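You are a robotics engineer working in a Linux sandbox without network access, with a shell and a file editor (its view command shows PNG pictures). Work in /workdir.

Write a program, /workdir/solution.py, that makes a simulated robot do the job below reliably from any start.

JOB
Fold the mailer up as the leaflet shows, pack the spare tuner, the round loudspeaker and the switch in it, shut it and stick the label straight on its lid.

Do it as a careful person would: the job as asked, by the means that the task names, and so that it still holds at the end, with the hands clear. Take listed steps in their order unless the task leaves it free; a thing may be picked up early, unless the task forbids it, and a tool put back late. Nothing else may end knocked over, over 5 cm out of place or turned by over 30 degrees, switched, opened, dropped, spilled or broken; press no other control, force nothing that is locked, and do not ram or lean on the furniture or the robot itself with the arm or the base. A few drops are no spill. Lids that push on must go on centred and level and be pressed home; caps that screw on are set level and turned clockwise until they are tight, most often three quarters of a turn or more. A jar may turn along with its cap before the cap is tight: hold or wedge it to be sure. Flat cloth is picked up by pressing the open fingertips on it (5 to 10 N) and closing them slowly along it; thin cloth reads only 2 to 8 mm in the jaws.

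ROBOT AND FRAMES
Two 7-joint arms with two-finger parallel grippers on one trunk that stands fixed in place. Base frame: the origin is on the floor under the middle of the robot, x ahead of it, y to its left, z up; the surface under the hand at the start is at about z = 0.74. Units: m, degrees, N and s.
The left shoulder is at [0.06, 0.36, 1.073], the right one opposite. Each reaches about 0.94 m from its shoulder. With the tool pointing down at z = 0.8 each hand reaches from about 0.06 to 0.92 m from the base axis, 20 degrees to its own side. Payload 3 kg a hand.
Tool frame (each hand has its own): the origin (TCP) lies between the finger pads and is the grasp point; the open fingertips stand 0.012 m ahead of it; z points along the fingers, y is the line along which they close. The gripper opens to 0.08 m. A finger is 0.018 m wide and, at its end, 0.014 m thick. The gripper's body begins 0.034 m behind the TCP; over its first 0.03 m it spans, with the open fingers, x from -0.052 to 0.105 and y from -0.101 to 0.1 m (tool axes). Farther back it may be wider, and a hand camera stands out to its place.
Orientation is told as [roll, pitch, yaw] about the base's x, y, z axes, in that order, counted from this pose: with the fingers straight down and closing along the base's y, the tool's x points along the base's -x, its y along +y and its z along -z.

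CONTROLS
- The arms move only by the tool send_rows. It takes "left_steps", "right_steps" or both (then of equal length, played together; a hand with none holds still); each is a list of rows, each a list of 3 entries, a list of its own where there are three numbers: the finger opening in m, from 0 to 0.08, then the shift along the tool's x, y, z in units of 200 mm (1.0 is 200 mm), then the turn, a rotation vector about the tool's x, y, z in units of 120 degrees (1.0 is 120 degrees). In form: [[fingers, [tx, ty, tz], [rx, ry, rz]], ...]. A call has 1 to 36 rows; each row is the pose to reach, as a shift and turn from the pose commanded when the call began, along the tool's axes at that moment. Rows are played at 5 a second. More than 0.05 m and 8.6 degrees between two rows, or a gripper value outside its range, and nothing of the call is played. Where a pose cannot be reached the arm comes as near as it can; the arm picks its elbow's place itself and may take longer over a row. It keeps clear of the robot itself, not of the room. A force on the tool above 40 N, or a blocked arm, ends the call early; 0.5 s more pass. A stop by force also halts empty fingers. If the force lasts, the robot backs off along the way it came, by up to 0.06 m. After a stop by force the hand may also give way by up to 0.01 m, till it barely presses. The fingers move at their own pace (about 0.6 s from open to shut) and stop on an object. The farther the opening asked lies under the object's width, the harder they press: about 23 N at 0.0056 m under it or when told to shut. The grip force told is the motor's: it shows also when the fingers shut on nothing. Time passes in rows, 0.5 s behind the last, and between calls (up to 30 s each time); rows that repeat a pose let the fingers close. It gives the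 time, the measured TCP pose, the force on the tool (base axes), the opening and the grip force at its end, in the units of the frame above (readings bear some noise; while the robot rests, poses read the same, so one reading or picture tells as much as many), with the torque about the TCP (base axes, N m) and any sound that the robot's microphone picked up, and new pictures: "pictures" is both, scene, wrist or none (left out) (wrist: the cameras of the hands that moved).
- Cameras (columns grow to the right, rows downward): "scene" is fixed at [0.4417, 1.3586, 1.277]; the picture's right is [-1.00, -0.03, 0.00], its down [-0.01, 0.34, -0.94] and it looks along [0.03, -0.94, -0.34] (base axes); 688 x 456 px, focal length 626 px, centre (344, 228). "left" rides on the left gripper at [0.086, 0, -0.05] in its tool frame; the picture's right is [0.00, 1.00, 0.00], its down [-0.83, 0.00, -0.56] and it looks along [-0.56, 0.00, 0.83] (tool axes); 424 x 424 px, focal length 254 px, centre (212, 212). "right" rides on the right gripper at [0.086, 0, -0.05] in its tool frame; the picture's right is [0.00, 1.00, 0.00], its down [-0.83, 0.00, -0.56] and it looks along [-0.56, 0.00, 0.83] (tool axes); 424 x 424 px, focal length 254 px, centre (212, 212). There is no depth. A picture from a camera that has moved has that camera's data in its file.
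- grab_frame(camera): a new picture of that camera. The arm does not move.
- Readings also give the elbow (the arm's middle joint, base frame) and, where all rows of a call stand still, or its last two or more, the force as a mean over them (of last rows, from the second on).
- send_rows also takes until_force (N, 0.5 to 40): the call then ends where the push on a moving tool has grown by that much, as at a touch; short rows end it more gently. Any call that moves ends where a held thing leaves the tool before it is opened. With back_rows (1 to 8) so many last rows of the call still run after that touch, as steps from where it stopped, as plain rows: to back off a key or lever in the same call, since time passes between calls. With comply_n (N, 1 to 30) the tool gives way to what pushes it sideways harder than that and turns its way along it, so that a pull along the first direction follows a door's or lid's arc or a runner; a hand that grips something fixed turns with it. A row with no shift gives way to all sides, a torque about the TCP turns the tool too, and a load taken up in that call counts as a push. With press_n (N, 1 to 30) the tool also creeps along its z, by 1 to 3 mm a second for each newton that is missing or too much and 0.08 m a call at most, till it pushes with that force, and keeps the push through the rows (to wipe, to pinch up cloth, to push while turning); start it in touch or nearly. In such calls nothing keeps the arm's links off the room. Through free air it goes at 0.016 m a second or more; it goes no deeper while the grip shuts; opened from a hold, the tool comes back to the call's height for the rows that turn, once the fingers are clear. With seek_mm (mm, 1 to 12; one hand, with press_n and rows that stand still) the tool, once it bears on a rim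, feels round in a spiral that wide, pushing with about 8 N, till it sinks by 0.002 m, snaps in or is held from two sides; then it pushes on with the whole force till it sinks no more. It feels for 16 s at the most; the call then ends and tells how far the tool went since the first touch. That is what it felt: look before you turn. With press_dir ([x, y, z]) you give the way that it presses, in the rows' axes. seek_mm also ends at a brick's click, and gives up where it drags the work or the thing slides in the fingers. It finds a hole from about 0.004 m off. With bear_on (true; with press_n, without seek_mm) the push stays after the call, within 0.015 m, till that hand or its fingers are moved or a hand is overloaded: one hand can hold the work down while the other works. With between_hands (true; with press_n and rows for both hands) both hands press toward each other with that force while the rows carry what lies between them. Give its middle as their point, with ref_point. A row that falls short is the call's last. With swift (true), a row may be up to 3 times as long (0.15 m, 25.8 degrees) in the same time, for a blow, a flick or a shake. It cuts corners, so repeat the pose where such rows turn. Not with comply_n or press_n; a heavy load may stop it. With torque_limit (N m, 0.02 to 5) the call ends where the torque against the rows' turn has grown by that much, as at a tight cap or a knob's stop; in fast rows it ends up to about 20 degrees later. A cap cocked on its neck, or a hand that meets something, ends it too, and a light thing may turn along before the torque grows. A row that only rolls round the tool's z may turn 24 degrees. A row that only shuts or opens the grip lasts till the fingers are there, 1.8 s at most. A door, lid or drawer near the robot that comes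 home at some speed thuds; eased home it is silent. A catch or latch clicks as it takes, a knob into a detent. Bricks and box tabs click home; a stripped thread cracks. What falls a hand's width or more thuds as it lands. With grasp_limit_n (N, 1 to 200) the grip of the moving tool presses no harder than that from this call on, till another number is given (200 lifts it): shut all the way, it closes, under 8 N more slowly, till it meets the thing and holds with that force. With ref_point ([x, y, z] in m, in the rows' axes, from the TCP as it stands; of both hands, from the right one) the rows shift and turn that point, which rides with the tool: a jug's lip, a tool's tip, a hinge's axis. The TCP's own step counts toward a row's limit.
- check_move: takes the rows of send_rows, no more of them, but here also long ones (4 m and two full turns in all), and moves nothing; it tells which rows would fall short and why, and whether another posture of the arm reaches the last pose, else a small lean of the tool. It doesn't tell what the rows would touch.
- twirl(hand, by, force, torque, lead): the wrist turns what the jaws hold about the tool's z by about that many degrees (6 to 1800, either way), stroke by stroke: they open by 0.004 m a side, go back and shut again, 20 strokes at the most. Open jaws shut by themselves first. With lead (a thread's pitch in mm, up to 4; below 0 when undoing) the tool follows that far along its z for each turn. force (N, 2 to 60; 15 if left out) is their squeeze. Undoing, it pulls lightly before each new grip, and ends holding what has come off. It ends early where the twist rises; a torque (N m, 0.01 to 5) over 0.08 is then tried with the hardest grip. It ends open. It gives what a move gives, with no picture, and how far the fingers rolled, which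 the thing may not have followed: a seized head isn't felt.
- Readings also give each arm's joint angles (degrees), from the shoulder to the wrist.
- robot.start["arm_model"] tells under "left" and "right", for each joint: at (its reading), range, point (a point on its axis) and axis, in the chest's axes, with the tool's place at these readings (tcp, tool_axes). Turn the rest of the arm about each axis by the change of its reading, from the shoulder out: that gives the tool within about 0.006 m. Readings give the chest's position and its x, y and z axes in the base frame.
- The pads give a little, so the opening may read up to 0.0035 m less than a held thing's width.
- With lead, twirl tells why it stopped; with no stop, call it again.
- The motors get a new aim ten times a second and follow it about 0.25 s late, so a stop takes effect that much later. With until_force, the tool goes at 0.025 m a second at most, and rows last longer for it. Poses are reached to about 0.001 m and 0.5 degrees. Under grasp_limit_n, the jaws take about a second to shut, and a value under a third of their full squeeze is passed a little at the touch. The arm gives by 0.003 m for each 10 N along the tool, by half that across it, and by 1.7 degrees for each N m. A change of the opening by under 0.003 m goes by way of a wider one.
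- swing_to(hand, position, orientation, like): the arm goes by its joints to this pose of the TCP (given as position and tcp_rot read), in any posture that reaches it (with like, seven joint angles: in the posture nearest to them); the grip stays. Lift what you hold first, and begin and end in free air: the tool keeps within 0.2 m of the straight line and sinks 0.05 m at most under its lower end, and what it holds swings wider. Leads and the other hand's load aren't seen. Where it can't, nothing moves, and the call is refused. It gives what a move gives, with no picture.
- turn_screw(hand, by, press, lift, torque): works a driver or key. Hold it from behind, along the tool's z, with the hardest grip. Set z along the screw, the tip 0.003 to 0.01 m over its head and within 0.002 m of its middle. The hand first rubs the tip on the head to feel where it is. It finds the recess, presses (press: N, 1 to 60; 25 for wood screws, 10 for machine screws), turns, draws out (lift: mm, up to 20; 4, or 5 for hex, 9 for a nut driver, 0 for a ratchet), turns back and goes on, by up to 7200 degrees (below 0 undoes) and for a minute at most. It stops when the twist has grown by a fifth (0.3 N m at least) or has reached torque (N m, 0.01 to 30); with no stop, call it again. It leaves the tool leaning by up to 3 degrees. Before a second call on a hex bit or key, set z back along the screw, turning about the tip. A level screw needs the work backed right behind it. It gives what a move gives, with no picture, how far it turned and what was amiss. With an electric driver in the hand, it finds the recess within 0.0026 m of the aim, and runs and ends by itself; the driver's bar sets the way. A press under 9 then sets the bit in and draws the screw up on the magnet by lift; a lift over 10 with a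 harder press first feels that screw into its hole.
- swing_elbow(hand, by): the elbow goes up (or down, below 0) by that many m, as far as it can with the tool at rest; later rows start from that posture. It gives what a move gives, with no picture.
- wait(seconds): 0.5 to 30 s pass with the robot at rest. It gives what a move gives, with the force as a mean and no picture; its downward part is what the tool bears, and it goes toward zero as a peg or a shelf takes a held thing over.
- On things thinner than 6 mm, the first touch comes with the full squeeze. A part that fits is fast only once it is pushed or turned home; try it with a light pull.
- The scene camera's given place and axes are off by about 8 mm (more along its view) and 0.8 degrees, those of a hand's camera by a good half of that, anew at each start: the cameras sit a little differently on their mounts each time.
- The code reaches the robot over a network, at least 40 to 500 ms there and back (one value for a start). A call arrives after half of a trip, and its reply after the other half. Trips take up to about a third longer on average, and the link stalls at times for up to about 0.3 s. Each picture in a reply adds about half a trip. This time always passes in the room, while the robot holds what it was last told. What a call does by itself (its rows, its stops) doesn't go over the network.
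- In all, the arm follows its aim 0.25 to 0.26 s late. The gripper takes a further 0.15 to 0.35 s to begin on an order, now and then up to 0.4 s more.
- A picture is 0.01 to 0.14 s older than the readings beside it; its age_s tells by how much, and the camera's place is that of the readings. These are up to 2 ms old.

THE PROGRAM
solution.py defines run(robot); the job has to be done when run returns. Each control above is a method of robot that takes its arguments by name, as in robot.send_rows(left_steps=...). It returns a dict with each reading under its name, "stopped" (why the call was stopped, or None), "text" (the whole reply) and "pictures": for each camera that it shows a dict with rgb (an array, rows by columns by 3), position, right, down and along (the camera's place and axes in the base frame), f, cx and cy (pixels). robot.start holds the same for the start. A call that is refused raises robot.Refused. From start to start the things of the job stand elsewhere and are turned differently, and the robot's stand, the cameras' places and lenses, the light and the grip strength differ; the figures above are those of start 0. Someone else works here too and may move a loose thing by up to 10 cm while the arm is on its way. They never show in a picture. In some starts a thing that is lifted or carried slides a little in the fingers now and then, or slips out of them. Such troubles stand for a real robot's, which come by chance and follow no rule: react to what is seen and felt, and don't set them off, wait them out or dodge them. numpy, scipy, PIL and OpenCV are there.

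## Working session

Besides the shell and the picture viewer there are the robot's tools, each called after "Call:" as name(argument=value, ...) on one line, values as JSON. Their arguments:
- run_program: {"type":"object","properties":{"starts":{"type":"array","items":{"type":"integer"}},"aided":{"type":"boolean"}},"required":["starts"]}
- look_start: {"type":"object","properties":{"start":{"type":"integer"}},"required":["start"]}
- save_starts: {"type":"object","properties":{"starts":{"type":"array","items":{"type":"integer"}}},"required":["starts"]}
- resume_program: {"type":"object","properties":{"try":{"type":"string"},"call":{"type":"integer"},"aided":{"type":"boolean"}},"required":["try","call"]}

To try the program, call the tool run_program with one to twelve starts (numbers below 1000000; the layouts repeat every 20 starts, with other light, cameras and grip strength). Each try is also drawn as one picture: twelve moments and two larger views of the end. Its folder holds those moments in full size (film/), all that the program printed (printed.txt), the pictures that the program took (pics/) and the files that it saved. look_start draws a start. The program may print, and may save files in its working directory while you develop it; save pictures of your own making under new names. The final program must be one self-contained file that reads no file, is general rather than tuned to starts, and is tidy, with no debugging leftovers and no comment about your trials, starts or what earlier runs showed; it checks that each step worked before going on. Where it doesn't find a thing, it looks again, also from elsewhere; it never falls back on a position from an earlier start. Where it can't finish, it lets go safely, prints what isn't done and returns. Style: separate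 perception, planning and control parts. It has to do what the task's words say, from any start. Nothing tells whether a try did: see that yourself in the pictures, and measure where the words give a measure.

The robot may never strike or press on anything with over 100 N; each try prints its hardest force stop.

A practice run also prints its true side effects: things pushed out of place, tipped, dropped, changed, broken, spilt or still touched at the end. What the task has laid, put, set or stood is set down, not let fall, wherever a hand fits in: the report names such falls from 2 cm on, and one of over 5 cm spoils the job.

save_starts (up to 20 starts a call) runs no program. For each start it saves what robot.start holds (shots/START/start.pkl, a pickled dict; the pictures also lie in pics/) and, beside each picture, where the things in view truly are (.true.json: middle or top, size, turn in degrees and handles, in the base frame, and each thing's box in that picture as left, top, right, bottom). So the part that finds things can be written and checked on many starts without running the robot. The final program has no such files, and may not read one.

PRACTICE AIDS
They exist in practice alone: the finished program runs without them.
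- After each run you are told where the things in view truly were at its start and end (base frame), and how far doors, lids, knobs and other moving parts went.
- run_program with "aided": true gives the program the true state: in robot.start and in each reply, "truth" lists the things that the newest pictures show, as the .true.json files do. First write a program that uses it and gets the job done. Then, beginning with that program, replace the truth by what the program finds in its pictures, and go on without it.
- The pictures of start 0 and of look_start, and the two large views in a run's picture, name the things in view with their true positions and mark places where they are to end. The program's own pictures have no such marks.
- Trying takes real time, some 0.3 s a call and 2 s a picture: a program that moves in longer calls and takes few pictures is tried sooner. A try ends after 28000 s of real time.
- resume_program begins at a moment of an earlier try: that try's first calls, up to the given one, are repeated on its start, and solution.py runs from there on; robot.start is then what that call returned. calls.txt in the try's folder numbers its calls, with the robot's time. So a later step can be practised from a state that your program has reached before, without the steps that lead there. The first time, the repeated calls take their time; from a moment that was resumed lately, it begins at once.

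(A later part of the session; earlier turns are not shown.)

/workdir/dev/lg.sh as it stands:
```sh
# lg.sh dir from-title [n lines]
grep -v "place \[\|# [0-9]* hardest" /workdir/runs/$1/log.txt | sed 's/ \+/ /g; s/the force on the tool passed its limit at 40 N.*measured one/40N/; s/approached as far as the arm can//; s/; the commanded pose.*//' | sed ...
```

```bash
cd /workdir && sed -n 1,360p src/steps.py
```

```text
class Worker:
    """Moves the hands in the mailer's frame, drags the mailer about and takes pictures."""

    def __init__(self, robot):
        self.arms = Arms(robot)
        self.models = {hand: ArmModel(robot.start, hand) for hand in HANDS}
        self.mounts = {hand: np.zeros(len(MOUNT_SPREAD)) for hand in HANDS}
        self.room = Room(min(-460, 1000 * robot.start['right_elbow'][1] - 130))
        self.box, self.angles = Frame((450, 0, TABLE), -90), {}
        self.failed_at, self.tried = [], []

    def here(self, hand):
        return self.box.local(self.arms.aim[hand])

    def force(self, hand):
        return self.box.axes.T @ self.arms.force(hand)

    def go(self, paths, **options):
        """Move along paths given in the mailer's frame."""
        stopped = self.arms.move({hand: self.box.place(path) for hand, path in paths.items()}, **options)
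        if stopped:
            raise Trouble(stopped)

    def shift(self, hand, x=0.0, y=0.0, z=0.0, grip=None, **options):
        self.go({hand: shifted(self.here(hand), x, y, z, grip)}, **options)

    def rise(self, hand):
        """Draw the hand straight up, as far as the arm can; set upright where it can't otherwise."""
        for lean in (1, 0):
            aim = self.arms.aim[hand]
            if aim[2] > TABLE + HIGH - 1 or not self.arms.move({hand: raised(aim, TABLE + HIGH) * (1, 1, 1, 1, lean, lean, 1)}):
                return
        if self.here(hand)[2] < 120:
            raise Trouble(f'the {hand} hand is stuck')

    def withdraw(self):
        """Draw both hands up; the higher one goes first, and out of the other's way."""
        first, second = sorted(HANDS, key=lambda hand: -self.arms.aim[hand][2])
        if self.here(second)[2] < HIGH - 1:
            self.park(first)
            self.rise(second)

    def outline(self, hand):
        return self.models[hand].outline(self.arms.joints(hand))

    def postures(self, hand, poses):
        return self.models[hand].postures(poses, self.outline(OTHER[hand]), self.room)

    def sweeps_clear(self, hand, joints):
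        """Whether the arm keeps clear of the room and the mailer while its joints go straight to these angles."""
        balls = self.models[hand].outline(np.linspace(self.arms.joints(hand), joints, 20))
        card = np.linalg.norm(balls[:, :, None] - self.box.to_base(card_points(self.angles)), axis=3).min(2)
        gaps = (np.minimum(self.room.clearance(balls), card) - BALLS).min(1)
        return gaps.min() > min(35, gaps[0] - 10, gaps[-1] - 10)

    def travel(self, hand, pose, joints, splits=3):
        """Swing to a pose of the base frame; where there is no clear direct way, by way of postures in between."""
        if (splits < 2 or self.sweeps_clear(hand, joints)) and self.arms.swing(hand, pose, joints):
            return
        if not splits:
            raise Trouble(f'the {hand} arm finds no way')
        log('   split', hand, splits)
        self.travel(hand, *self.models[hand].halfway(self.arms.joints(hand), joints), splits - 1)
        self.travel(hand, pose, joints, splits - 1)

    def hover(self, hand, path, later=(), partner=None):
        """Go high above the path's start, in a posture that can follow it and leaves room for the partner's path."""
        self.rise(hand)
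        poses = from_above(self.box.place([*path, *later]))
        ways = self.postures(hand, poses)
        if partner is not None:
            other, work = self.models[OTHER[hand]], from_above(partner)
            ways = [(strain + other.postures(work, self.models[hand].outline(joints[-1]), self.room)[0][0], joints)
                    for strain, joints in ways]
            ways.sort(key=lambda way: way[0])
        self.planned(hand, ways[0][1][0], ways[0][0])
        for strain, joints in ways:
            if strain < ways[0][0] + 25:
                self.travel(hand, poses[0], joints[0])
                if self.arms.can_follow(hand, poses[1:len(path) + 1]):
                    return
        raise Trouble(f'the {hand} arm cannot follow its path from any posture')

    def enter(self, hand, path, later=(), partner=None):
        self.hover(hand, path, later, partner)
        self.go({hand: [shifted(path[0], z=25), path[0]]})

    def reach(self, options):
        """Go above the first of these paths, each a hand and poses of the base frame, that its arm can follow."""
        for k, (hand, path) in enumerate(options):
            model = self.models[hand]
            self.park(OTHER[hand], model.outline(model.postures(from_above(path), None, self.room)[0][1][::3]))
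            with suppress(Trouble):
                self.hover(hand, self.box.local(path))
                return k
        raise Trouble('no hand reaches it')

    def pair_up(self, ways):
        """In the easiest of these ways, one hand holds the blank down; tell the other hand and the start of its path."""
        costs = share_out(self.room, self.models, self.box, ways)
        for _ in range(5):
            self.tried.append(min(costs, key=lambda way: costs[way] + 3 * self.tried.count(way) * (1 + costs[way] / 5)))
            holder, (hold, path) = self.tried[-1][0], ways[self.tried[-1][1]]
            try:
                self.park(OTHER[holder])
                self.enter(holder, [shifted(hold, z=6)], partner=self.box.place(path))
                self.enter(OTHER[holder], path)
            except Trouble:
                self.withdraw()
                continue
            self.press(holder, hold, 24)
            return OTHER[holder], path[0]
        raise Trouble('the hands are in each other\'s way')

    def park(self, hand, beside=None):
        """Draw the hand straight up, then away from the mailer, and from where the other arm is going to be."""
        self.rise(hand)
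        away = self.arms.aim[hand][:2] - self.box.origin[:2]
        if beside is None and np.linalg.norm(away) > 335 and SIDE[hand] * away[1] < -150:
            return
        other, options = self.outline(OTHER[hand]), []
        other = other if beside is None else np.r_[other, beside]
        points = [self.box.origin + (350 * cos(angle), -SIDE[hand] * 350 * sin(angle), HIGH + 30) for angle in (105, 90, 120, 70)]
        for point in (*points, vec(300, -SIDE[hand] * 430, 1200), vec(550, -SIDE[hand] * 430, 1250)):
            pose = np.r_[point, wrist_middle(hand, point) - 45 * SIDE[hand], 0, 0, 80]
            strain, joints = self.models[hand].postures([pose], other, self.room)[0]
            if beside is not None:
                strain += np.exp((70 - gap_between(self.models[hand].outline(joints), beside, True)[0]) / 25)
            options.append((strain, pose, joints[0]))
            if strain < 1:
                break
        self.travel(hand, *min(options, key=lambda option: option[0])[1:])

    def sight(self, hand, target, distance, posture):
        """Take a picture of a point from about this posture; from farther back where the arm would strain."""
        back = np.r_[SHOULDER[hand] - target[:2], 0]
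        axis, options = np.cross((0, 0, 1), back) / np.linalg.norm(back), []
        for lean, swing in ((0, 0), (12, 0), (0, 30), (0, -30), (24, 0), (12, 30), (12, -30), (-12, 0), (24, 30), (24, -30)):
            pose = swung(view_pose(target, distance, posture + vec(swing, 0, 0)), target, axis, lean)
            strain, joints = self.postures(hand, [pose])[0]
            options.append((strain + 0.3 * len(options), pose, joints[0]))
            if strain < 1.5:
                break
        self.rise(hand)
        self.travel(hand, *min(options, key=lambda option: option[0])[1:])
        return self.picture(hand)

    def picture(self, hand):
        if self.arms.aim[hand][6] < 80:
            self.shift(hand, grip=80, rest=2)
        self.arms.wait(0.5)
        return View(self.arms.look(hand), self.mounts[hand])

    def press(self, hand, pose, newtons=20.0):
        """Set the fingertips down from just above, and lower them till they bear with this force."""
        self.go({hand: shifted(pose, z=-newtons / 5)}, speed=7, rest=2)
        for _ in range(4):
            missing = newtons - self.force(hand)[2]
            if abs(missing) < 0.8 + newtons / 8:
                break
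            self.shift(hand, z=-np.clip(0.35 * missing, -3, 4), speed=7, rest=2)
        self.report('pressed', hand)

    def take_wall(self, hand, hold, work, thickness=CARD):
        """Grip a wall, and drag the mailer to where there is room for the work that follows."""
        goal = best_place(self.room, self.models, self.box, self.angles, work, self.failed_at)
        load = np.r_[card_points(self.angles), hand_points([hold])]
        frames = self.room.drag_path(load, self.box, goal)
        partner = goal.place(work[0][OTHER[hand]]) if OTHER[hand] in work[0] else None
        self.park(OTHER[hand])
        later = [*[frame.place(hold) for frame in frames], *goal.place(work[0].get(hand, [hold]))]
        self.grip_wall(hand, hold, thickness, self.box.local(later), partner)
        self.go({hand: self.box.local([frame.place(self.here(hand)) for frame in frames])}, speed=80, spin=20)
        self.box = goal
        self.check_grip(hand, thickness - 2, thickness + 3, 'the wall')
        self.report('dragged', hand)

    def grip_wall(self, hand, hold, thickness=CARD, then=(), partner=None):
        path = [shifted(hold, z=35), hold, *then]
        self.enter(hand, path, [raised(path[-1], HIGH - 60), path[-1]], partner)
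        self.go({hand: hold}, speed=80)
        self.shift(hand, grip=0, rest=3)
        self.report('gripped', hand)
        self.check_grip(hand, thickness - 2, thickness + 3, 'the wall')

    def check_grip(self, hand, least, most, what):
        if not least < self.arms.opening(hand) < most:
            raise Trouble(f'the {hand} hand does not hold {what}')

    def let_go(self, hand):
        self.shift(hand, grip=40, rest=2)
        self.shift(hand, y=-8, z=60)

    def retreat(self):
        """Let go of whatever the hands hold or bear on, and draw them up."""
        for hand in HANDS:
            aim = self.arms.aim[hand]
            if aim[6] == 0 and self.arms.opening(hand) > 16:
                self.arms.move({hand: np.r_[aim[:2], TABLE + 18, aim[3:]]}, until_force=4)
            if aim[2] < TABLE + HIGH - 1:
                self.arms.move({hand: shifted(self.arms.aim[hand], z=2, grip=max(aim[6], 56))}, rest=2, grasp_limit_n=200)
        with suppress(Trouble):
            self.withdraw()


class Job(Worker):
    """The steps of the job, each with the look that checks it."""

    def __init__(self, robot):
        super().__init__(robot)
        self.board = self.label = None

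    def survey(self):
        """Find what is on the table, and set both cameras right by the flat blank."""
        wide = [self.sight('left', vec(500, 300, TABLE), 520, (180, -10, 0)),
                self.sight('right', vec(470, -400, TABLE), 500, (180, -10, 20))]
        self.room.wall_y = table_edge(wide, 1, span(-900, -380, 4), span(380, 700, 10))
        self.box, close = find_blank(wide).frame, []
        for hand in HANDS:
            self.park(OTHER[hand])
            for distance, posture in ((420, (180, -18, 0)), (400, (180 + 90 * SIDE[hand], -8, 0)), (420, (0, -22, 0))):
                close.append(self.sight(hand, self.box.to_base((0, 40, 0)), distance, posture))
        self.box = fit(close, find_blank(close[::3]), calibrate=True, radii=(9, 6, 4, 3, 2, 2)).frame
        self.furnish(find_board(wide).frame, find_label(wide).frame, find_leaflet(wide).frame,
                     table_edge(wide + close, 0, span(190, 420, 4), span(-400, 500, 10)))

    def furnish(self, board, label, leaflet, edge):
        self.board, self.label, self.room.leaflet, self.room.edge_x = board, label, leaflet, max(edge, STAND_X)
        self.room.add('board', board, 75, 120, BOARD.thickness)
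        self.room.add('parts', board, 38, 105, 28)
        self.room.add('feeder', label.moved(y=50.6), 60, 59, FEEDER.thickness)
        self.room.add('label', label, LABEL_X, LABEL_Y, FEEDER.thickness)

    def locate(self, hand, doubtful=()):
        """Measure where the mailer stands, and how the doubtful creases are bent."""
        for hand, distance in ((hand, 400), (OTHER[hand], 470)):
            self.park(OTHER[hand])
            views = [self.sight(hand, self.box.to_base((0, 30, 20)), distance, posture)
                     for posture in ((180, 5, 0), (180 + 90 * SIDE[hand], 5, 0))]
            mailer = find_mailer(views, Thing(MAILER, self.box, self.angles), doubtful)
            self.located(views, mailer)
            if agreement(views, mailer) > 0.55:
                self.box = mailer.frame
                self.angles.update({name: mailer.angles.get(name, 0.0) for name in (*doubtful, 'back wall')})
                return
        raise Trouble('the mailer is not to be made out')

    def feel_rim(self, hand, newtons, steps):
        """Step towards the lid till the fingers push with this force; tell whether they do."""
        for _ in range(steps):
            self.report('edge', hand)
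            missing = newtons + self.force(hand)[1]
            if missing < 1.5:
                return True
            self.shift(hand, y=min(0.45 * missing, 3.5), speed=5, rest=2)
        return False

    def prise_front_wall(self):
        """Bring the fingertips, just over the table, against the wall's rim, and lift it by friction."""
        def poses(stages, y=0.0, z=0.0):
            return {hand: [shifted(prise_pose(*stage, start[0], start[3]), y=y, z=z) for stage in stages]}

        hand, start = self.pair_up(prise_ways())
        self.go(poses([(0, 60)], z=1.4), speed=7, rest=2)
        self.shift(hand, y=7, speed=5, rest=2)
        if not self.feel_rim(hand, 17.5, 10):
            raise Trouble('the fingers find no hold on the front wall')
        rim = self.box.local(self.arms.pose(hand))[1] + FINGER_X
        radius, lag = rim + 54.5 - self.here(hand)[1] - FINGER_X, rim + 54.5 + BASE_Y
        self.go(poses([(angle, radius + angle / 15) for angle in span(3, 48, 3)], lag), speed=40)
        self.report('prised', hand)
        self.go(poses([(38, 53), (28, 57), (17, 62)], lag), speed=40)
        self.report('released', hand)
        self.go({hand: shifted(self.here(hand), y=-4, z=40), OTHER[hand]: shifted(self.here(OTHER[hand]), z=50)}, speed=60)
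        self.angles['front wall'] = 16

    def raise_front_wall(self):
        """Push the wall well over, and hold it there till its crease has set."""
        hand, start = self.pair_up(sweep_ways())
        sweep = wall_sweep(start[0], start[3])
        self.go({hand: sweep[0]}, speed=20, rest=2)
        if self.angles['front wall'] < 30:
            self.feel_rim(hand, 5, 5)
        sweep = shifted(sweep, y=self.here(hand)[1] - sweep[0, 1])
        self.go({hand: sweep}, speed=60, rest=2)
        self.report('over', hand)
        self.arms.wait(30)
        self.go({hand: sweep[:6:-1]}, speed=60)
        self.go({hand: shifted(self.here(hand), y=-3, z=70), OTHER[hand]: shifted(self.here(OTHER[hand]), z=110)})
        self.angles['front wall'] = 82

    def raise_back_wall(self):
        """Lift the base to start the crease, then sweep wall, lid and tuck flap over by their far rim."""
        def carried(angle):
            return make_pose(arc_point((-72, BASE_Y), (0, -1), angle, 2 * BASE_Y, 0), (180, 0, angle / 4), 0, (0, 0, 40.5))

        def push(angle, gap=0.0):
            return push_pose((10, BASE_Y), vec(0, 1), BACK_CHAIN, angle, (-90, -25, 0), 50, gap, 12)

        hinge_hold, flap_hold = press_pose(68, 76, (83, 14, 15), 0), press_pose(-192, 0, (180, 5, 0), 50)
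        tilt, sweep = [carried(angle) for angle in span(0, 45, 5)], [push(angle) for angle in span(12, 146, 5)]
        if self.angles.get('back wall', 0) < 12:
            self.take_wall('left', front_hold('left', 72, 0), [{'left': tilt[::3], 'right': [hinge_hold]},
                                                               {'left': [flap_hold], 'right': [push(12, 25), *sweep[::3]]}])
            self.enter('right', [shifted(hinge_hold, z=6)])
            self.press('right', hinge_hold)
            self.go({'left': tilt}, speed=60, rest=2)
            self.report('base up', 'left')
            self.arms.wait(10)
            self.go({'left': tilt[:4:-1]}, speed=60, rest=2)
            self.shift('right', z=70)
            self.go({'left': tilt[4::-1]}, speed=60, rest=2)
            self.angles['back wall'] = 19
            self.shift('left', grip=80, rest=4)
            self.shift('left', y=6, z=60)
            self.report('let go', 'left', 'scene')
        self.park('right')
        self.enter('left', [shifted(flap_hold, z=40), shifted(flap_hold, z=6)], partner=self.box.place(sweep[::3]))
        self.go({'left': shifted(flap_hold, z=6)}, speed=25)
        self.press('left', flap_hold)
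        self.enter('right', [push(12, 25), *sweep[::3]])
        self.go({'right': sweep[:5]}, speed=30, rest=2)
        self.report('30', 'right')
        self.go({'right': sweep[5:]}, speed=100, rest=2)
        self.report('146', 'right')
        self.arms.wait(30)
        self.go({'right': sweep[:11:-1]}, speed=100, rest=2)
        self.shift('right', y=15, z=20)
        self.angles['back wall'] = 74

    def fold_ears(self, side):
        anchor = OTHER[side]
        hold, paths = front_hold(anchor, 72, 15), {}
        for wall, gap, aside in (('front', 10, 0), ('back', 16, 35)):
            start = ear_pose(wall, 0, gap)
            paths[wall] = on_side(side, [shifted(start, x=aside, z=45), shifted(start, x=aside), start,
                                         *[ear_pose(wall, angle) for angle in span(0, 160, 8)]])
        self.take_wall(anchor, hold, [{anchor: [hold], side: path[1::3]} for path in paths.values()])
        self.shift(anchor, z=-2, speed=10)
        for wall, path in paths.items():
            self.enter(side, path)
            self.go({side: path[1:]}, speed=70, rest=2)
            self.report(wall + ' 160', side + ' ' + anchor)
            self.arms.wait(8)
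            back = [ear_pose(wall, angle, 2) for angle in span(160, 75, 10)]
            self.go({side: on_side(side, [*back, ear_pose(wall, 75, 25)])}, speed=70)
            self.angles[f'{side} {wall} ear'] = 95
        self.let_go(anchor)

    def close_side(self, side):
        """Tilt the box to start the crease, raise the outer wall, roll the inner one over the ears and lock it."""
        anchor = OTHER[side]
        hold, anchor_hold = front_hold(side, 62, -14), front_hold(anchor, 72 if side == 'right' else 66, 24)
        tilt = on_side(side, [shifted(rolled(front_hold('right', 62, -14), angle), z=1, grip=0) for angle in span(0, 52, 6)])
        rise = on_side(side, [flap_pose(18, 12), *[flap_pose(angle) for angle in span(18, 90, 8)]])
        reach = [*rise[::2], on_side(side, roll_pose(120, 50))]
        upright = [back_wall_pose(68, 25), *[back_wall_pose(angle) for angle in span(68, 90, 5)]]
        work = [{side: tilt[::3]}, {anchor: [anchor_hold], side: reach},
```

```bash
cd /workdir && sed -n 361,720p src/steps.py
```

```text
                {side: [reach[-1], on_side(side, pinch_pose(24))], anchor: upright[::3]}]
        self.take_wall(side, hold, work if side == 'right' else work[:2])
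        if self.angles.get(side + ' outer wall', 0) < 16:
            self.go({side: tilt}, speed=60, spin=20, rest=2)
            self.report('tilted', side)
            self.arms.wait(10)
            self.go({side: [*tilt[::-1], shifted(hold, grip=0)]}, speed=60, spin=20, rest=2)
            self.angles[side + ' outer wall'] = 24
        self.let_go(side)
        self.park(side)
        self.grip_wall(anchor, anchor_hold, partner=self.box.place(reach))
        self.shift(anchor, z=-3, speed=10)
        self.enter(side, reach, later=[on_side(side, pinch_pose(24))])
        self.go({side: rise[1:]}, speed=60, rest=2)
        self.report('90', side + ' ' + anchor, 'scene')
        self.roll(side, [(10, 12), (25, 30), (40, 45), (55, 60), (70, 70), (85, 70)])
        self.arms.wait(6)
        self.roll(side, [(95, 70), (105, 66), (112, 50), (125, 44), (132, 40)])
        if side == 'right':
            self.arms.wait(4)
            self.roll(side, [(125, 44), (113, 49)])
        self.let_go(anchor)
        if side == 'right':
            self.enter(anchor, upright)
            self.go({anchor: upright[1:]}, speed=40, rest=2)
        else:
            self.park(anchor)
        self.lock(side)
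        if side == 'right':
            self.shift(anchor, y=40, z=20)
        self.angles.update({side + ' outer wall': 90, side + ' wall top': 90, side + ' inner wall': 90, 'back wall': 86,
                            'front wall': 88, side + ' front ear': 90, side + ' back ear': 90})

    def roll(self, side, stages, pitch=0.0):
        self.go({side: on_side(side, [roll_pose(*stage, pitch) for stage in stages])}, speed=40, rest=2)
        self.report(stages[-1], side + ' ' + OTHER[side])

    def lock(self, side):
        """Pinch the rolled wall flat, and slide down on it till its tabs click into the floor."""
        def pinch(z, **options):
            self.go({side: on_side(side, pinch_pose(z))}, speed=12, rest=4, **options)
            self.report(('pinch', z, self.arms.clicks), side)

        self.roll(side, [(135, 40), (143, 34)], 4)
        for grips in ((31, 28), (24, 20), (16, 12)):
            path = [make_pose((BASE_X + 2, -2, 41), (-90, 4, 12), grip, (0, -grip / 2, -7)) for grip in grips]
            self.go({side: on_side(side, path)}, speed=8, spin=15, rest=3)
            self.report(grips, side)
        pinch(32, grasp_limit_n=16)
        pinch(29, grasp_limit_n=5)
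        depth = 24.0
        for _ in range(9):
            pinch(depth)
            if self.arms.clicks >= 2:
                break
            depth -= np.clip(0.35 * (34 - self.force(side)[2]), -1, 3)
        locked = self.arms.clicks > 0
        self.shift(side, z=4, speed=12)
        self.shift(side, grip=24 if locked else 70, rest=3, grasp_limit_n=200)
        self.shift(side, z=60)

    def seat_side(self, side):
        """Press on top of the side wall till both of its tabs have clicked home."""
        spots = [on_side(side, press_pose(BASE_X - 6, y, (-90, 0, 0), 0, WALL + CARD + 1)) for y in (-14, 12, -32)]
        self.park(OTHER[side])
        self.enter(side, shifted(np.array(spots), z=6))
        for spot, newtons in zip(spots, (24, 30, 30)):
            self.go({side: [raised(self.here(side), spot[2] + 6), shifted(spot, z=6)]}, speed=60)
            self.press(side, spot, newtons)
            if self.arms.clicks >= 2:
                break
        self.shift(side, z=40)
        log('   clicks', self.arms.clicks)
        self.arms.clicks = 0

    def level(self, point):
        """How high the ground is at this place: on the board, in the mailer or on the table."""
        on_board = (np.abs(self.board.to_local(point)[:2]) < (75, 120)).all()
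        return TABLE + BOARD.thickness * on_board + CARD * in_mailer(self.box, point)

    def find_part(self, name, hand):
        """Look for a part on its board; failing that, on the way to the mailer, in it and round it."""
        for share, distance, reach in ((0, 340, 190), (0.55, 420, 190), (1, 340, 80), (1, 460, 240)):
            middle = self.board.origin + share * (self.box.origin - self.board.origin)
            postures = ((180, -10, 0), (90, -10, 0)) if share < 1 else ((180, 10, 0), (90, 15, 0))
            part = find_part([self.sight(hand, middle, distance, posture) for posture in postures], name, middle, reach, self.level)
            if part:
                return part
        raise Trouble(f'the {name} is not to be seen')

    def make_room(self, point):
        """Drag the mailer away from a point that a hand has to reach down to."""
        hand = 'right' if self.box.to_local(point)[0] < 0 else 'left'
        hold = side_hold(hand)
        self.room.add('reach', Frame(point, self.box.yaw), 130, 130, 300)
        try:
            self.take_wall(hand, hold, [{hand: [hold]}, {'left': [make_pose((0, 0, 30), (-90, 0, 0), 60)]}], SIDE_WALL)
        finally:
            del self.room.blocks['reach']
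        self.leave_side_wall(hand)
        self.park('right')

    def pack(self, name):
        """Set the part on the mailer's floor, and see that it lies there."""
        self.park('right')
        part = self.find_part(name, 'left')
        if in_mailer(self.box, part.frame.origin):
            return
        if in_the_way(self.box, part.frame.origin):
            self.make_room(part.frame.origin)
        hand, carry = self.pick_up(name, part)
        self.go({hand: [*carry[1:-1], shifted(carry[-1], z=45)]})
        self.check_grip(hand, 16, 64, 'the ' + name)
        self.arms.move({hand: self.box.place(carry[-1])}, until_force=4, rest=1)
        self.report('down', hand)
        self.shift(hand, grip=self.arms.opening(hand) + 6, rest=3)
        self.shift(hand, z=90, speed=80)
        self.part_left(name)
        self.rise(hand)
        if not lies_at(self.picture(hand), self.box, carry[-1][:3] * (1, 1, 0.7)):
            raise Trouble(f'the {name} is not seen in the mailer')

    def pick_up(self, name, part):
        """Grip the part in the way that suits the arms best; tell the hand, and the path on which to carry it."""
        grips = part_grips(self.room, self.models, name, part.frame, self.box)
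        paths = [(hand, self.box.place(carry_path(hand, name, grip, part.frame, self.box))) for hand, grip in grips]
        chosen = self.reach(paths)
        hand, grip = grips[chosen]
        self.go({hand: self.box.local(shifted(paths[chosen][1][0], z=90, grip=80))})
        part = confirm([self.picture(hand)], part)
        if not part:
            raise Trouble(f'the {name} has moved')
        self.part_seen(name, part)
        path = carry_path(hand, name, grip, part.frame, self.box)
        self.go({hand: shifted(path[0], z=40)})
        self.go({hand: path[0]}, speed=25, rest=1, until_force=6)
        self.shift(hand, grip=0, rest=3)
        self.report('held', hand)
        self.check_grip(hand, 16, 64, 'the ' + name)
        return hand, shifted(path, grip=0)

    def fold_wing(self, side):
        anchor = OTHER[side]
        self.room.blocks.pop('parts', None)
        hold = side_hold(anchor)
        path = on_side(side, [shifted(wing_pose(0, 14), x=20), wing_pose(0, 14), *[wing_pose(angle) for angle in span(0, 160, 8)]])
        self.take_wall(anchor, hold, [{anchor: [hold], side: path[::3]}], SIDE_WALL)
        self.shift(anchor, z=-2, speed=10)
        self.enter(side, path)
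        self.go({side: path[1:]}, speed=70, rest=2)
        self.report('160', side + ' ' + anchor)
        self.arms.wait(8)
        self.go({side: on_side(side, [*[wing_pose(angle, 2) for angle in span(160, 80, 10)], wing_pose(80, 30)])}, speed=70)
        self.shift(side, x=30 * SIDE[side])
        self.leave_side_wall(anchor)
        self.angles[side + ' lid wing'] = 95

    def leave_side_wall(self, hand):
        self.shift(hand, grip=30, rest=2)
        self.shift(hand, y=-20, z=50)

    def crease_tuck(self):
        """Start the tuck flap's crease, at a place that has room for shutting and labelling too."""
        hold, path = side_hold('left'), [fork_pose(angle, 6) for angle in span(0, 80, 8)]
        work = [{'left': [hold], 'right': path[::3]}, {'left': [lid_pose(36, 8), lid_pose(90)]},
                {'right': [tuck_pose(*stage) for stage in (TUCK_ALONE + TUCK_GUIDED)[::2]]}]
        layer, _, swing = label_grips(self.room, self.models, self.label, Frame((480, 0, TABLE), -90))[0]
        self.take_wall('left', hold, [*work, label_work(layer, swing)], SIDE_WALL)
        self.shift('left', z=-2, speed=10)
        self.enter('right', [shifted(path[0], z=55, grip=40), *path])
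        self.go({'right': shifted(path[0], grip=40)}, speed=80)
        self.shift('right', grip=0, rest=3, speed=40)
        self.check_grip('right', 1, 6, 'the tuck flap')
        self.go({'right': path[0]}, rest=3)
        self.go({'right': path}, rest=4)
        self.report('80', 'left right')
        self.go({'right': path[:3:-1]})
        self.go({'right': fork_pose(36, 30)}, rest=2)
        self.shift('right', y=-35, z=48)
        self.leave_side_wall('left')
        self.angles['tuck flap'] = 31

    def shut(self):
        """One hand bends the tuck flap and steers it behind the front wall; the other brings the lid down."""
        self.park('left')
        self.enter('right', [tuck_pose(*TUCK_ALONE[0], 10), *[tuck_pose(*stage) for stage in TUCK_ALONE + TUCK_GUIDED]],
                   partner=self.box.place([lid_pose(68)]))
        lags = np.linspace(16 if self.failed_at else 0, 0, len(TUCK_ALONE))
        self.shift('right', y=lags[0])
        self.go({'right': [shifted(tuck_pose(*stage), y=lag) for stage, lag in zip(TUCK_ALONE, lags)]}, speed=50, rest=3)
        self.report('alone', 'right', 'scene')
        if self.force('right')[2] < 1:
            raise Trouble('the fingers missed the tuck flap')
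        self.enter('left', [lid_pose(36, 8)], later=[lid_pose(42)])
        for part in (TUCK_GUIDED[:3], TUCK_GUIDED[3:5], TUCK_GUIDED[5:]):
            self.go({'right': [tuck_pose(*stage) for stage in part], 'left': [lid_pose(lid) for lid, _ in part]}, speed=40, rest=2)
            self.report(part[-1], 'right left', 'scene')
        self.go({'right': shifted(self.here('right'), y=-12, z=6), 'left': lid_pose(72)}, speed=30, rest=2)
        self.go({'right': shifted(self.here('right'), y=-30, z=40), 'left': lid_pose(76)}, speed=60)
        for lid in (84, 90, 94):
            self.go({'left': lid_pose(lid)}, speed=20, rest=2)
            self.report(lid, 'left')
        self.arms.wait(10)
        self.shift('left', z=60, speed=30)
        self.angles.update({'back wall': 90, 'lid': 90, 'tuck flap': 90, 'left lid wing': 92, 'right lid wing': 92})

    def find_label(self, hand):
        for distance, posture in ((260, (180, -10, 0)), (420, (180, -10, 0)), (420, (270, -10, 0))):
            views = [self.sight(hand, self.label.origin, distance, posture)]
            label = confirm(views, find_label(views))
            if label:
                return label.frame
        raise Trouble('the label is not to be seen')

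    def stick_label(self):
        self.park('left')
        self.label = self.find_label('right')
        grips = label_grips(self.room, self.models, self.label, self.box)
        hand, slope, swing = grips[self.reach([(grip[0], label_path(*grip, self.label, self.box)) for grip in grips])]
        self.peel_label(hand, label_approach(slope, swing))
        self.go({hand: shifted(self.box.local(label_path(hand, slope, swing, self.label, self.box)[2:-1]), grip=0)}, speed=100)
        for lag in (0, -6, 6):
            work = label_work(hand, swing)
            self.lay_label(hand, work[hand][0], shifted(work[OTHER[hand]][0], y=lag))
            if self.label_on_lid(OTHER[hand]):
                return
            self.park(OTHER[hand])
            self.hover(hand, work[hand], partner=self.box.place(work[OTHER[hand]]))
        raise Trouble('the label does not stay on the lid')

    def peel_label(self, hand, path):
        """Pinch the label's jutting edge, and keep a pull on it till it has come off its liner."""
        def go(poses, **options):
            self.go({hand: self.box.local(self.label.place(poses))}, **options)

        go(path[:2])
        go(path[2:], speed=20, rest=2)
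        held = shifted(path[-1], y=1, z=-1, grip=0)
        for grip in (9, 4, 0):
            go(shifted(held, grip=grip), speed=20, rest=3)
        self.label_report('gripped', hand)
        go(shifted(held, y=-2, z=10), speed=10, rest=2)
        self.label_report('pull', hand)
        if np.linalg.norm(self.arms.force(hand)) < 2.5:
            raise Trouble('the fingers missed the label')
        for _ in range(50):
            self.arms.wait(5)
            if np.linalg.norm(self.arms.force(hand)) < 1.5:
                break
        self.label_report('waited', hand)
        go(shifted(held, y=-2, z=60), speed=15)
        self.label_report('up', hand)

    def lay_label(self, hand, pose, hold):
        """The other hand presses the label's far part on, so that the pad comes off its glue."""
        presser = OTHER[hand]
        self.go({hand: shifted(pose, z=50)}, speed=100)
        self.go({hand: pose}, speed=15, rest=2)
        self.label_report('laid', hand, self.box.moved(*LABEL_PLACE.origin))
        self.enter(presser, [shifted(hold, y=30, z=25), shifted(hold, z=6)])
        self.go({presser: shifted(hold, z=6)}, speed=40)
        self.press(presser, hold, 9)
        self.go({hand: shifted(pose, z=2, grip=6)}, speed=20, rest=3)
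        self.go({hand: [shifted(pose, y=-back, z=2 + 0.7 * back, grip=6) for back in (1, 2, 4, 8, 16, 25)]}, speed=6, rest=2)
        self.label_report('off', hand, self.box.moved(*LABEL_PLACE.origin))
        self.shift(presser, z=30, speed=40)
        self.shift(hand, y=-20, z=30)
        self.park(presser)
        self.park(hand)

    def label_on_lid(self, hand):
        """Where the label lies on the lid, if it does."""
        self.park(OTHER[hand])
        place = self.box.moved(*LABEL_PLACE.origin)
        for distance, posture in ((300, (180, -10, 0)), (380, (180 + 90 * SIDE[hand], -10, 0))):
            views = [self.sight(hand, place.origin, distance, posture)]
            label = confirm(views, narrow(views, Thing(LABEL, place), 40, 30, 3))
            if label:
                log('   label at', place.to_local(label.frame.origin), round(label.frame.yaw - place.yaw, 1))
                return label.frame
        return None

    def dab_label(self):
        """Press the label on all over, and measure how straight it lies."""
        hand = 'left' if self.box.origin[1] > 0 else 'right'
        label = self.label_on_lid(hand) or self.box.moved(*LABEL_PLACE.origin)
        spots = self.box.local(label.place([press_pose(x, y, (-90, 0, 0), 0, 0) for y in (21, 0, -21) for x in (0, -26, 26)]))
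        self.enter(hand, shifted(spots, z=12))
        for spot in spots:
            self.go({hand: [raised(self.here(hand), spot[2] + 12), shifted(spot, z=12), shifted(spot, z=3)]}, speed=60)
            self.press(hand, spot, 11)
        self.shift(hand, z=40, speed=40)
        self.label_report('dabbed', hand, self.box.moved(*LABEL_PLACE.origin))
        label = self.label_on_lid(hand)
        if not label or abs(wrap(label.yaw - self.box.yaw)) > 6:
            raise Trouble('the label is not seen straight on the lid')

    def attempt(self, title, action, goal, looker):
        """Do a step and look at the result, till the creases named in the goal stand within their bounds."""
        self.failed_at, self.tried, look = [], [], goal is not None
        goal = goal or {}
        for _ in range(4):
            trouble = None
            try:
                action()
                self.withdraw()
            except (Trouble, self.arms.robot.Refused) as error:
                trouble = error
                log('TROUBLE', error, self.arms.joints('left'), self.arms.joints('right'))
                self.retreat()
            if look or trouble:
                self.locate(looker, goal)
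            wrong = [name for name, (low, high) in goal.items() if not low < self.angles[name] < high]
            if not wrong and not trouble:
                return
            print(f'{title}: {trouble or "not as it should be: " + ", ".join(wrong)}')
            if goal and not wrong:
                return
            self.failed_at.append(self.box)
        raise Trouble('four attempts failed')

    def steps(self):
        """Per step: its title, its action, the bounds of the crease angles after it, and the hand that looks at them."""
        steps = [('start the front crease', self.prise_front_wall, {'front wall': (10, 110)}, 'left'),
                 ('raise the front wall', self.raise_front_wall, {'front wall': (68, 110)}, 'left'),
                 ('raise the back wall', self.raise_back_wall, {'back wall': (66, 100)}, 'left')]
        for side in ('right', 'left'):
            goal = {f'{side} {wall} ear': (65, 135) for wall in ('front', 'back')}
            steps.append((f'fold the {side} ears', partial(self.fold_ears, side), goal, 'right'))
        for side in ('right', 'left'):
            steps.append((f'close the {side} side', partial(self.close_side, side), {side + ' outer wall': (78, 102)}, 'left'))
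            steps.append((f'press the {side} side home', partial(self.seat_side, side), None, 'left'))
        steps += [('pack the ' + name, partial(self.pack, name), None, 'left') for name in PARTS]
        steps += [(f'fold the {side} wing', partial(self.fold_wing, side), {side + ' lid wing': (70, 125)}, 'left')
                  for side in HANDS]
        return steps + [('crease the tuck flap', self.crease_tuck, {}, 'right'),
                        ('shut the lid', self.shut, {'lid': (72, 105)}, 'right'),
                        ('stick the label on', self.stick_label, None, 'right'),
                        ('press the label down', self.dab_label, None, 'right')]
```

```bash
cd /workdir && W=220 sh dev/lg.sh 073_start2 'stick the' 30; ls runs/073_start4 | head -20
```

```text
== stick the label on call 532 clock 1288.5
 label grips [(10.2, 'left', 54, -0.1), (10.3, 'left', 54, 0.1), (11.3, 'left', 44, -0.1)]
 posture left [ 35. 59. 75. 81. -91. 94. 19.] strain 6.2 [0. 0. 0. 0. 0. 0.9 4.6 0. 0.6 0. ]
 refused left it found no way there; nothing moved
 split left 3
 refused left it found no way there; nothing moved
 split left 2
 refused left it found no way there; nothing moved
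 split left 1
 refused left it found no way there; nothing moved
 posture left [ 36. 54. 70. 82. -86. 90. -161.] strain 6.2 [0. 0.1 0. 0. 0. 0.6 5. 0. 0.6 0. ]
 refused left it found no way there; nothing moved
 split left 3
 refused left it found no way there; nothing moved
 split left 2
 refused left it found no way there; nothing moved
 split left 1
 refused left it found no way there; nothing moved
 posture left [ 37. 58. 73. 84. -99. 97. 23.] strain 7.7 [0. 0. 0. 0. 0. 1. 6. 0. 0.6 0. ]
 refused left it found no way there; nothing moved
 split left 3
 refused left it found no way there; nothing moved
 split left 2
 refused left it found no way there; nothing moved
 split left 1
 refused left it found no way there; nothing moved
 posture left [ 39. 53. 67. 84. -93. 92. -157.] strain 7.9 [0. 0.1 0. 0. 0. 0.6 6.6 0. 0.5 0. ]
 refused left it found no way there; nothing moved
 split left 3
 refused left it found no way there; nothing moved
calls.txt
film
film.png
log.txt
looks.txt
marks.txt
pics
printed.txt
solution.py
```

View /workdir/runs/073_start4/film.png

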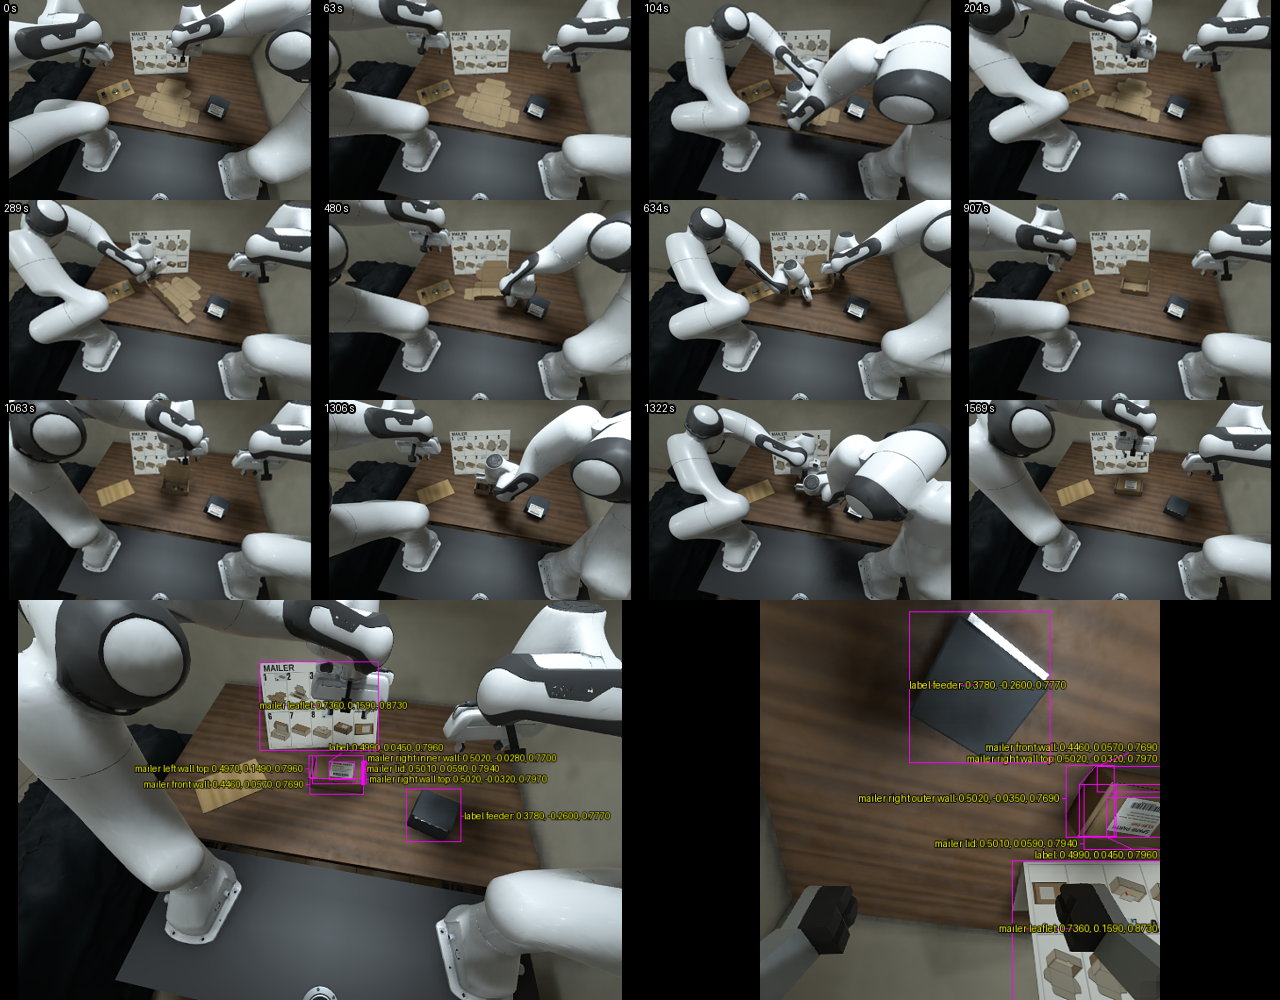

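```bash
cd /workdir && cat /tmp/lg.py; cat dev/dry.py; cat dev/dbg.py | head -60; tail -n 8 runs/073_start2/log.txt | cut -c1-260
```

```text
import sys,pickle,numpy as np,time
G={}; exec(open('/workdir/solution.py').read(),G); globals().update(G)
G['log']=lambda *a: print(*a)
R=pickle.load(open('dev/rooms.pkl','rb'))
for s in range(20):
    r=R[s]; st=pickle.load(open(f'shots/{s}/start.pkl','rb'))
    class Fake: start=st
    job=Job(Fake()); job.room.wall_y=r['wall']; job.furnish(Frame(*r['board']),Frame(*r['label']),Frame(*r['leaflet']),r['edge'])
    t=time.time(); print(s,np.round(r['label'][0][:2]),round(r['label'][1]),end=' ')
    g=label_grips(job.room,job.models,job.label,Frame((480,0,TABLE),-90))[0]
    m=job.models[g[0]]; w=m.postures(from_above(label_path(*g,job.label,Frame((480,0,TABLE),-90))),None,job.room)[0]
    print('     ',w[1][0].round(),w[1][-1].round(),m.worst,round(time.time()-t))
print(job.models['right'].limits.T)
# kinematic dry run: python dev/dry.py start...
import sys,os,inspect,time,pickle,numpy as np
sys.path.insert(0,'/workdir/dev'); os.chdir('/workdir')
from maps import things
R=pickle.load(open('dev/rooms.pkl','rb')); SRC=open('solution.py').read(); VERB=os.environ.get('V')
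def dry(s):
    G={}; exec(compile(SRC,'/workdir/solution.py','exec'),G); r=R[s]; F=G['Frame']; A=G['Arms']; J=G['Job']; W=G['Worker']; OUT=[]
    st=pickle.load(open(f'shots/{s}/start.pkl','rb')); G['TRUTH'].update({k:v for k,v in things(s).items() if not k.startswith('mailer')})
    Q={h:np.array(st[h+'_joint angles']) for h in G['HANDS']}
    class Fake: start=st
    SKIP=('go','travel','shift','press','rise','enter','hover','park','grip_wall','let_go','pair_up','<module>')
    def who(): f=[f for f in inspect.stack(0)[2:] if f.function not in SKIP][0]; return f.function
    WORST={}
    def worst(k,v): WORST[k]=min(WORST.get(k,99),round(v))
    def move(self,paths,speed=200.,spin=35.,rest=0,**o):
        paths={h:np.atleast_2d(np.array(p,float)) for h,p in paths.items()}; rows=self.rows(paths,min(speed,100),min(spin,25)); w=who()
        for h in rows:
            q=Q[h][None]; m=job.models[h]; sub=rows[h][::max(2,len(rows[h])//30)]+rows[h][-1:]
            if 'label' not in w and w!='pack':
                c=job.room.clearance(G['hand_points'](sub)).min()
                if c<6: worst(f'{w}:{h[0]}:room',c)
            if w=='take_wall' and speed==80 and spin==20:
                c=min(job.room.clearance(F(p[:3]-G['yaw_matrix'](p[3]-job.here(h)[3])@job.here(h)[:3],p[3]-job.here(h)[3]).to_base(G['card_points'](job.angles))).min() for p in sub)
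                if c<6: worst('drag',c)
            for p in sub:
                q,pts,Jc,e=m.approach(q,p,3); mg=np.minimum(q-m.limits[:,0],m.limits[:,1]-q).min()
                if mg<3: worst(f'{w}:{h[0]}:limit',mg)
                ap=G['gap_between'](m.outline(q[0]),job.models[G['OTHER'][h]].outline(Q[G['OTHER'][h]]))[0]
                if ap<int(os.environ.get('AP',10)): worst(f'{w}:apart',ap)
                wl=pts[0,2:7,1].min()-job.room.wall_y
                if wl<115: WORST[f'{w}:wall']=min(WORST.get(f'{w}:wall',999),round(wl))
            Q[h]=q[0]; self.aim[h]=rows[h][-1].copy()
    def swing(self,h,p,q): Q[h]=q; self.aim[h]=np.r_[p[:6],self.aim[h][6]]; return True
    A.swing=swing; A.joints=lambda s,h:Q[h]; A.move=move; A.wait=A.look=lambda *a:None; A.can_follow=lambda *a:True
    A.pose=(lambda old:lambda s,h: s.aim[h].copy() if h in s.aim else old(s,h))(A.pose)
    A.force=lambda s,h: np.array([0,0,3.1]); W.force=lambda s,h:np.array([0,-17,20.]); G['lies_at']=lambda *a:True; J.label_on_lid=lambda s,h:(s.park(G['OTHER'][h]),s.sight(h,s.box.origin+(0,0,55),300,(180,-10,0)),s.box.moved(*G['LABEL_PLACE'].origin))[2]; W.press=lambda s,h,p,n=0:s.go({h:p}); W.check_grip=lambda *a:None
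    W.report=J.part_seen=J.part_left=J.label_report=lambda *a,**k:None; W.picture=lambda *a:None
    G['log']=lambda *a: OUT.append(' '.join(map(str,a))) if VERB or a[0].strip() in('lifter','label grips','split','TROUBLE') else None
    def planned(self,h,q,strain):
        if strain>3: OUT.append(f'   strain {who()} {h} {strain:.1f} {self.models[h].worst}')
    W.planned=planned
    def locate(self,hand,d=()):
        self.park(G['OTHER'][hand])
        for p in((180,5,0),(180+90*G['SIDE'][hand],5,0)): self.sight(hand,self.box.to_base((0,30,20)),400,p)
    J.locate=locate; J.find_label=lambda s,h:s.label; G['confirm']=lambda v,t:t
    def fp(self,n,h):
        t=G['true_part'](n); return G['Thing'](G['PART_SHAPES'][n],t)
    J.find_part=fp
    job=J(Fake()); job.box=F(*r['box']); job.room.wall_y=r['wall']; job.furnish(F(*r['board']),F(*r['label']),F(*r['leaflet']),r['edge'])
    print('start',s); t0=time.time()
    for stp in job.steps()[:int(os.environ.get('N',99))]:
        job.attempt(*stp)
        pl=np.r_[job.box.origin[:2],job.box.yaw].round().astype(int).tolist()
        if WORST or OUT or VERB: print(' ',stp[0],pl,WORST or '',*['\n'+o for o in OUT])
        WORST.clear(); OUT.clear()
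    print('  %.0f s'%(time.time()-t0),flush=True)
for s in sys.argv[1:]: dry(int(s))


import json
np.set_printoptions(precision=1, suppress=True, linewidth=200)
def log(*a):
    with open('log.txt', 'a') as f: print(*a, file=f)
DIG = [0]; TRUTH = {}; CALL = [0]; STATE = {}; SEEN = {}
_note = Arms.note
def note(self, r):
    CALL[0] += 1
    extra = [l for l in r['text'].split('\n') if not (l.split(':')[0].replace('left_', '').replace('right_', '') in ('clock', 'position', 'tcp_rot', 'ft_force', 'mean force', 'moment', 'gripper_width', 'gripper_force', 'joint angles', 'elbow', 'chest position', 'chest axes', 'taken', 'stops so far', 'still pressing with', 'head pan, tilt', 'hardest press of base, trunk or arm so far') or 'joints allow' in l)]
    if extra: log('  #', CALL[0], ' | '.join(extra)[:300])
    for t in r.get('truth') or []: TRUTH[t['name']] = t; SEEN[t['name']] = CALL[0]
    return _note(self, r)
Arms.note = note
_follow = Arms.can_follow
def follow(self, *a): CALL[0] += 1; return _follow(self, *a)
Arms.can_follow = follow
_swing = Arms.swing
def swing(self, *a):
    ok = _swing(self, *a); CALL[0] += REFUSED * (not ok); return ok
Arms.swing = swing; REFUSED = 1
def panel_points(n, a, p): return MAILER.bent({n: np.array(p, float)}, a)[n]
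def short(n): return ''.join(x[0] for x in n.split())
def true_angles(): return {n[7:]: t['now'] for n, t in TRUTH.items() if 'now' in t and n.startswith('mailer ')}
def angles():
    return ' '.join(short(n) + ('' if SEEN['mailer ' + n] == CALL[0] else '?') + f"={a:.0f}" for n, a in sorted(true_angles().items()) if abs(a) > 2.5 and SEEN['mailer ' + n] == CALL[0])
def true_box():
    A = [(0, 0)]; B = [TRUTH['mailer']['centre'][:2]]
    piv = {'front wall': (0, -53.5), 'back wall': (0, 53.5), 'left outer wall': (-93.2, 0), 'right outer wall': (93.2, 0)}
    cur = true_angles()
    for sd, sg in SIDE.items():
        piv.update({sd + ' back ear': (sg * 90, 81.8), sd + ' front ear': (sg * 90, -81.8), sd + ' inner wall': (sg * 155.1, 0), sd + ' wall top': (sg * 148.2, 0), sd + ' lid wing': (sg * 82, 158.7)})
    piv.update({'lid': (0, 108.5), 'tuck flap': (0, 212)})
    for n, p in piv.items():
        if SEEN.get('mailer ' + n) == SEEN['mailer']:
            q = n; ok = True
            while PANELS[q][0] != 'base':
                q = PANELS[q][0]; ok &= SEEN.get('mailer ' + q) == SEEN['mailer']
            if ok: A.append(panel_points(n, cur, (*p, 1.5))[:2]); B.append(TRUTH['mailer ' + n]['pivot'][:2])
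    A = np.array(A); B = np.array(B) * 1000; a = A - A.mean(0); b = B - B.mean(0)
    yaw = np.degrees(np.arctan2((a[:, 0] * b[:, 1] - a[:, 1] * b[:, 0]).sum(), (a * b).sum())) if len(A) > 3 else TRUTH['mailer']['yaw']
    o = B.mean(0) - yaw_matrix(yaw)[:2, :2] @ A.mean(0)
    return Frame((*o, 740), yaw)
def offset(job):
    t = true_box(); d = job.box.to_local(t.origin)
    return f"d({d[0]:.1f},{d[1]:.1f},{wrap(t.yaw - job.box.yaw):.1f})"
def report(self, tag, hand=None, picture=None):
    if picture and TRUTH:
        for p in picture.split(): self.arms.look(p)
    s = f'[{CALL[0]}] {tag}'
    for h in (hand or '').split():
        s += f' {h[0]}:{self.box.local(self.arms.pose(h))[:3]} F{self.force(h)} g{self.arms.opening(h):.1f}'
    if 'mailer' in TRUTH: s += f" | {offset(self)} z{TRUTH['mailer']['centre'][2] * 1000 - 741.5:.0f} " + angles()
    log(re.sub(r'\[ +', '[', re.sub(' +', ' ', s)))
Worker.report = report
def dump(job):
    f = lambda t: t and [t.origin.tolist(), t.yaw]
    return dict(call=CALL[0], clock=job.arms.reading['clock'], aim={h: job.arms.aim[h].tolist() for h in HANDS}, box=f(job.box), truth=TRUTH, angles=job.angles, mounts={h: m.tolist() for h, m in job.mounts.items()},
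                board=f(job.board), label=f(job.label), leaflet=f(job.room.leaflet), edge=job.room.edge_x, wall=job.room.wall_y, extra={k: v for k, v in vars(job).items() if k in ('glare',)})
   refused left it found no way there; nothing moved
   split left 2
   refused left it found no way there; nothing moved
   split left 1
   refused left it found no way there; nothing moved
TROUBLE no hand reaches it [ 37.1  37.3  57.6  49.5 -78.2 106.8 -24.4] [ 28.7 -13.8 -32.  105.   -7.2  86.8   6. ]
[708] LOCATED 0.94 d(0.6,-1.0,0.2) 
GAVE UP four attempts failed
```

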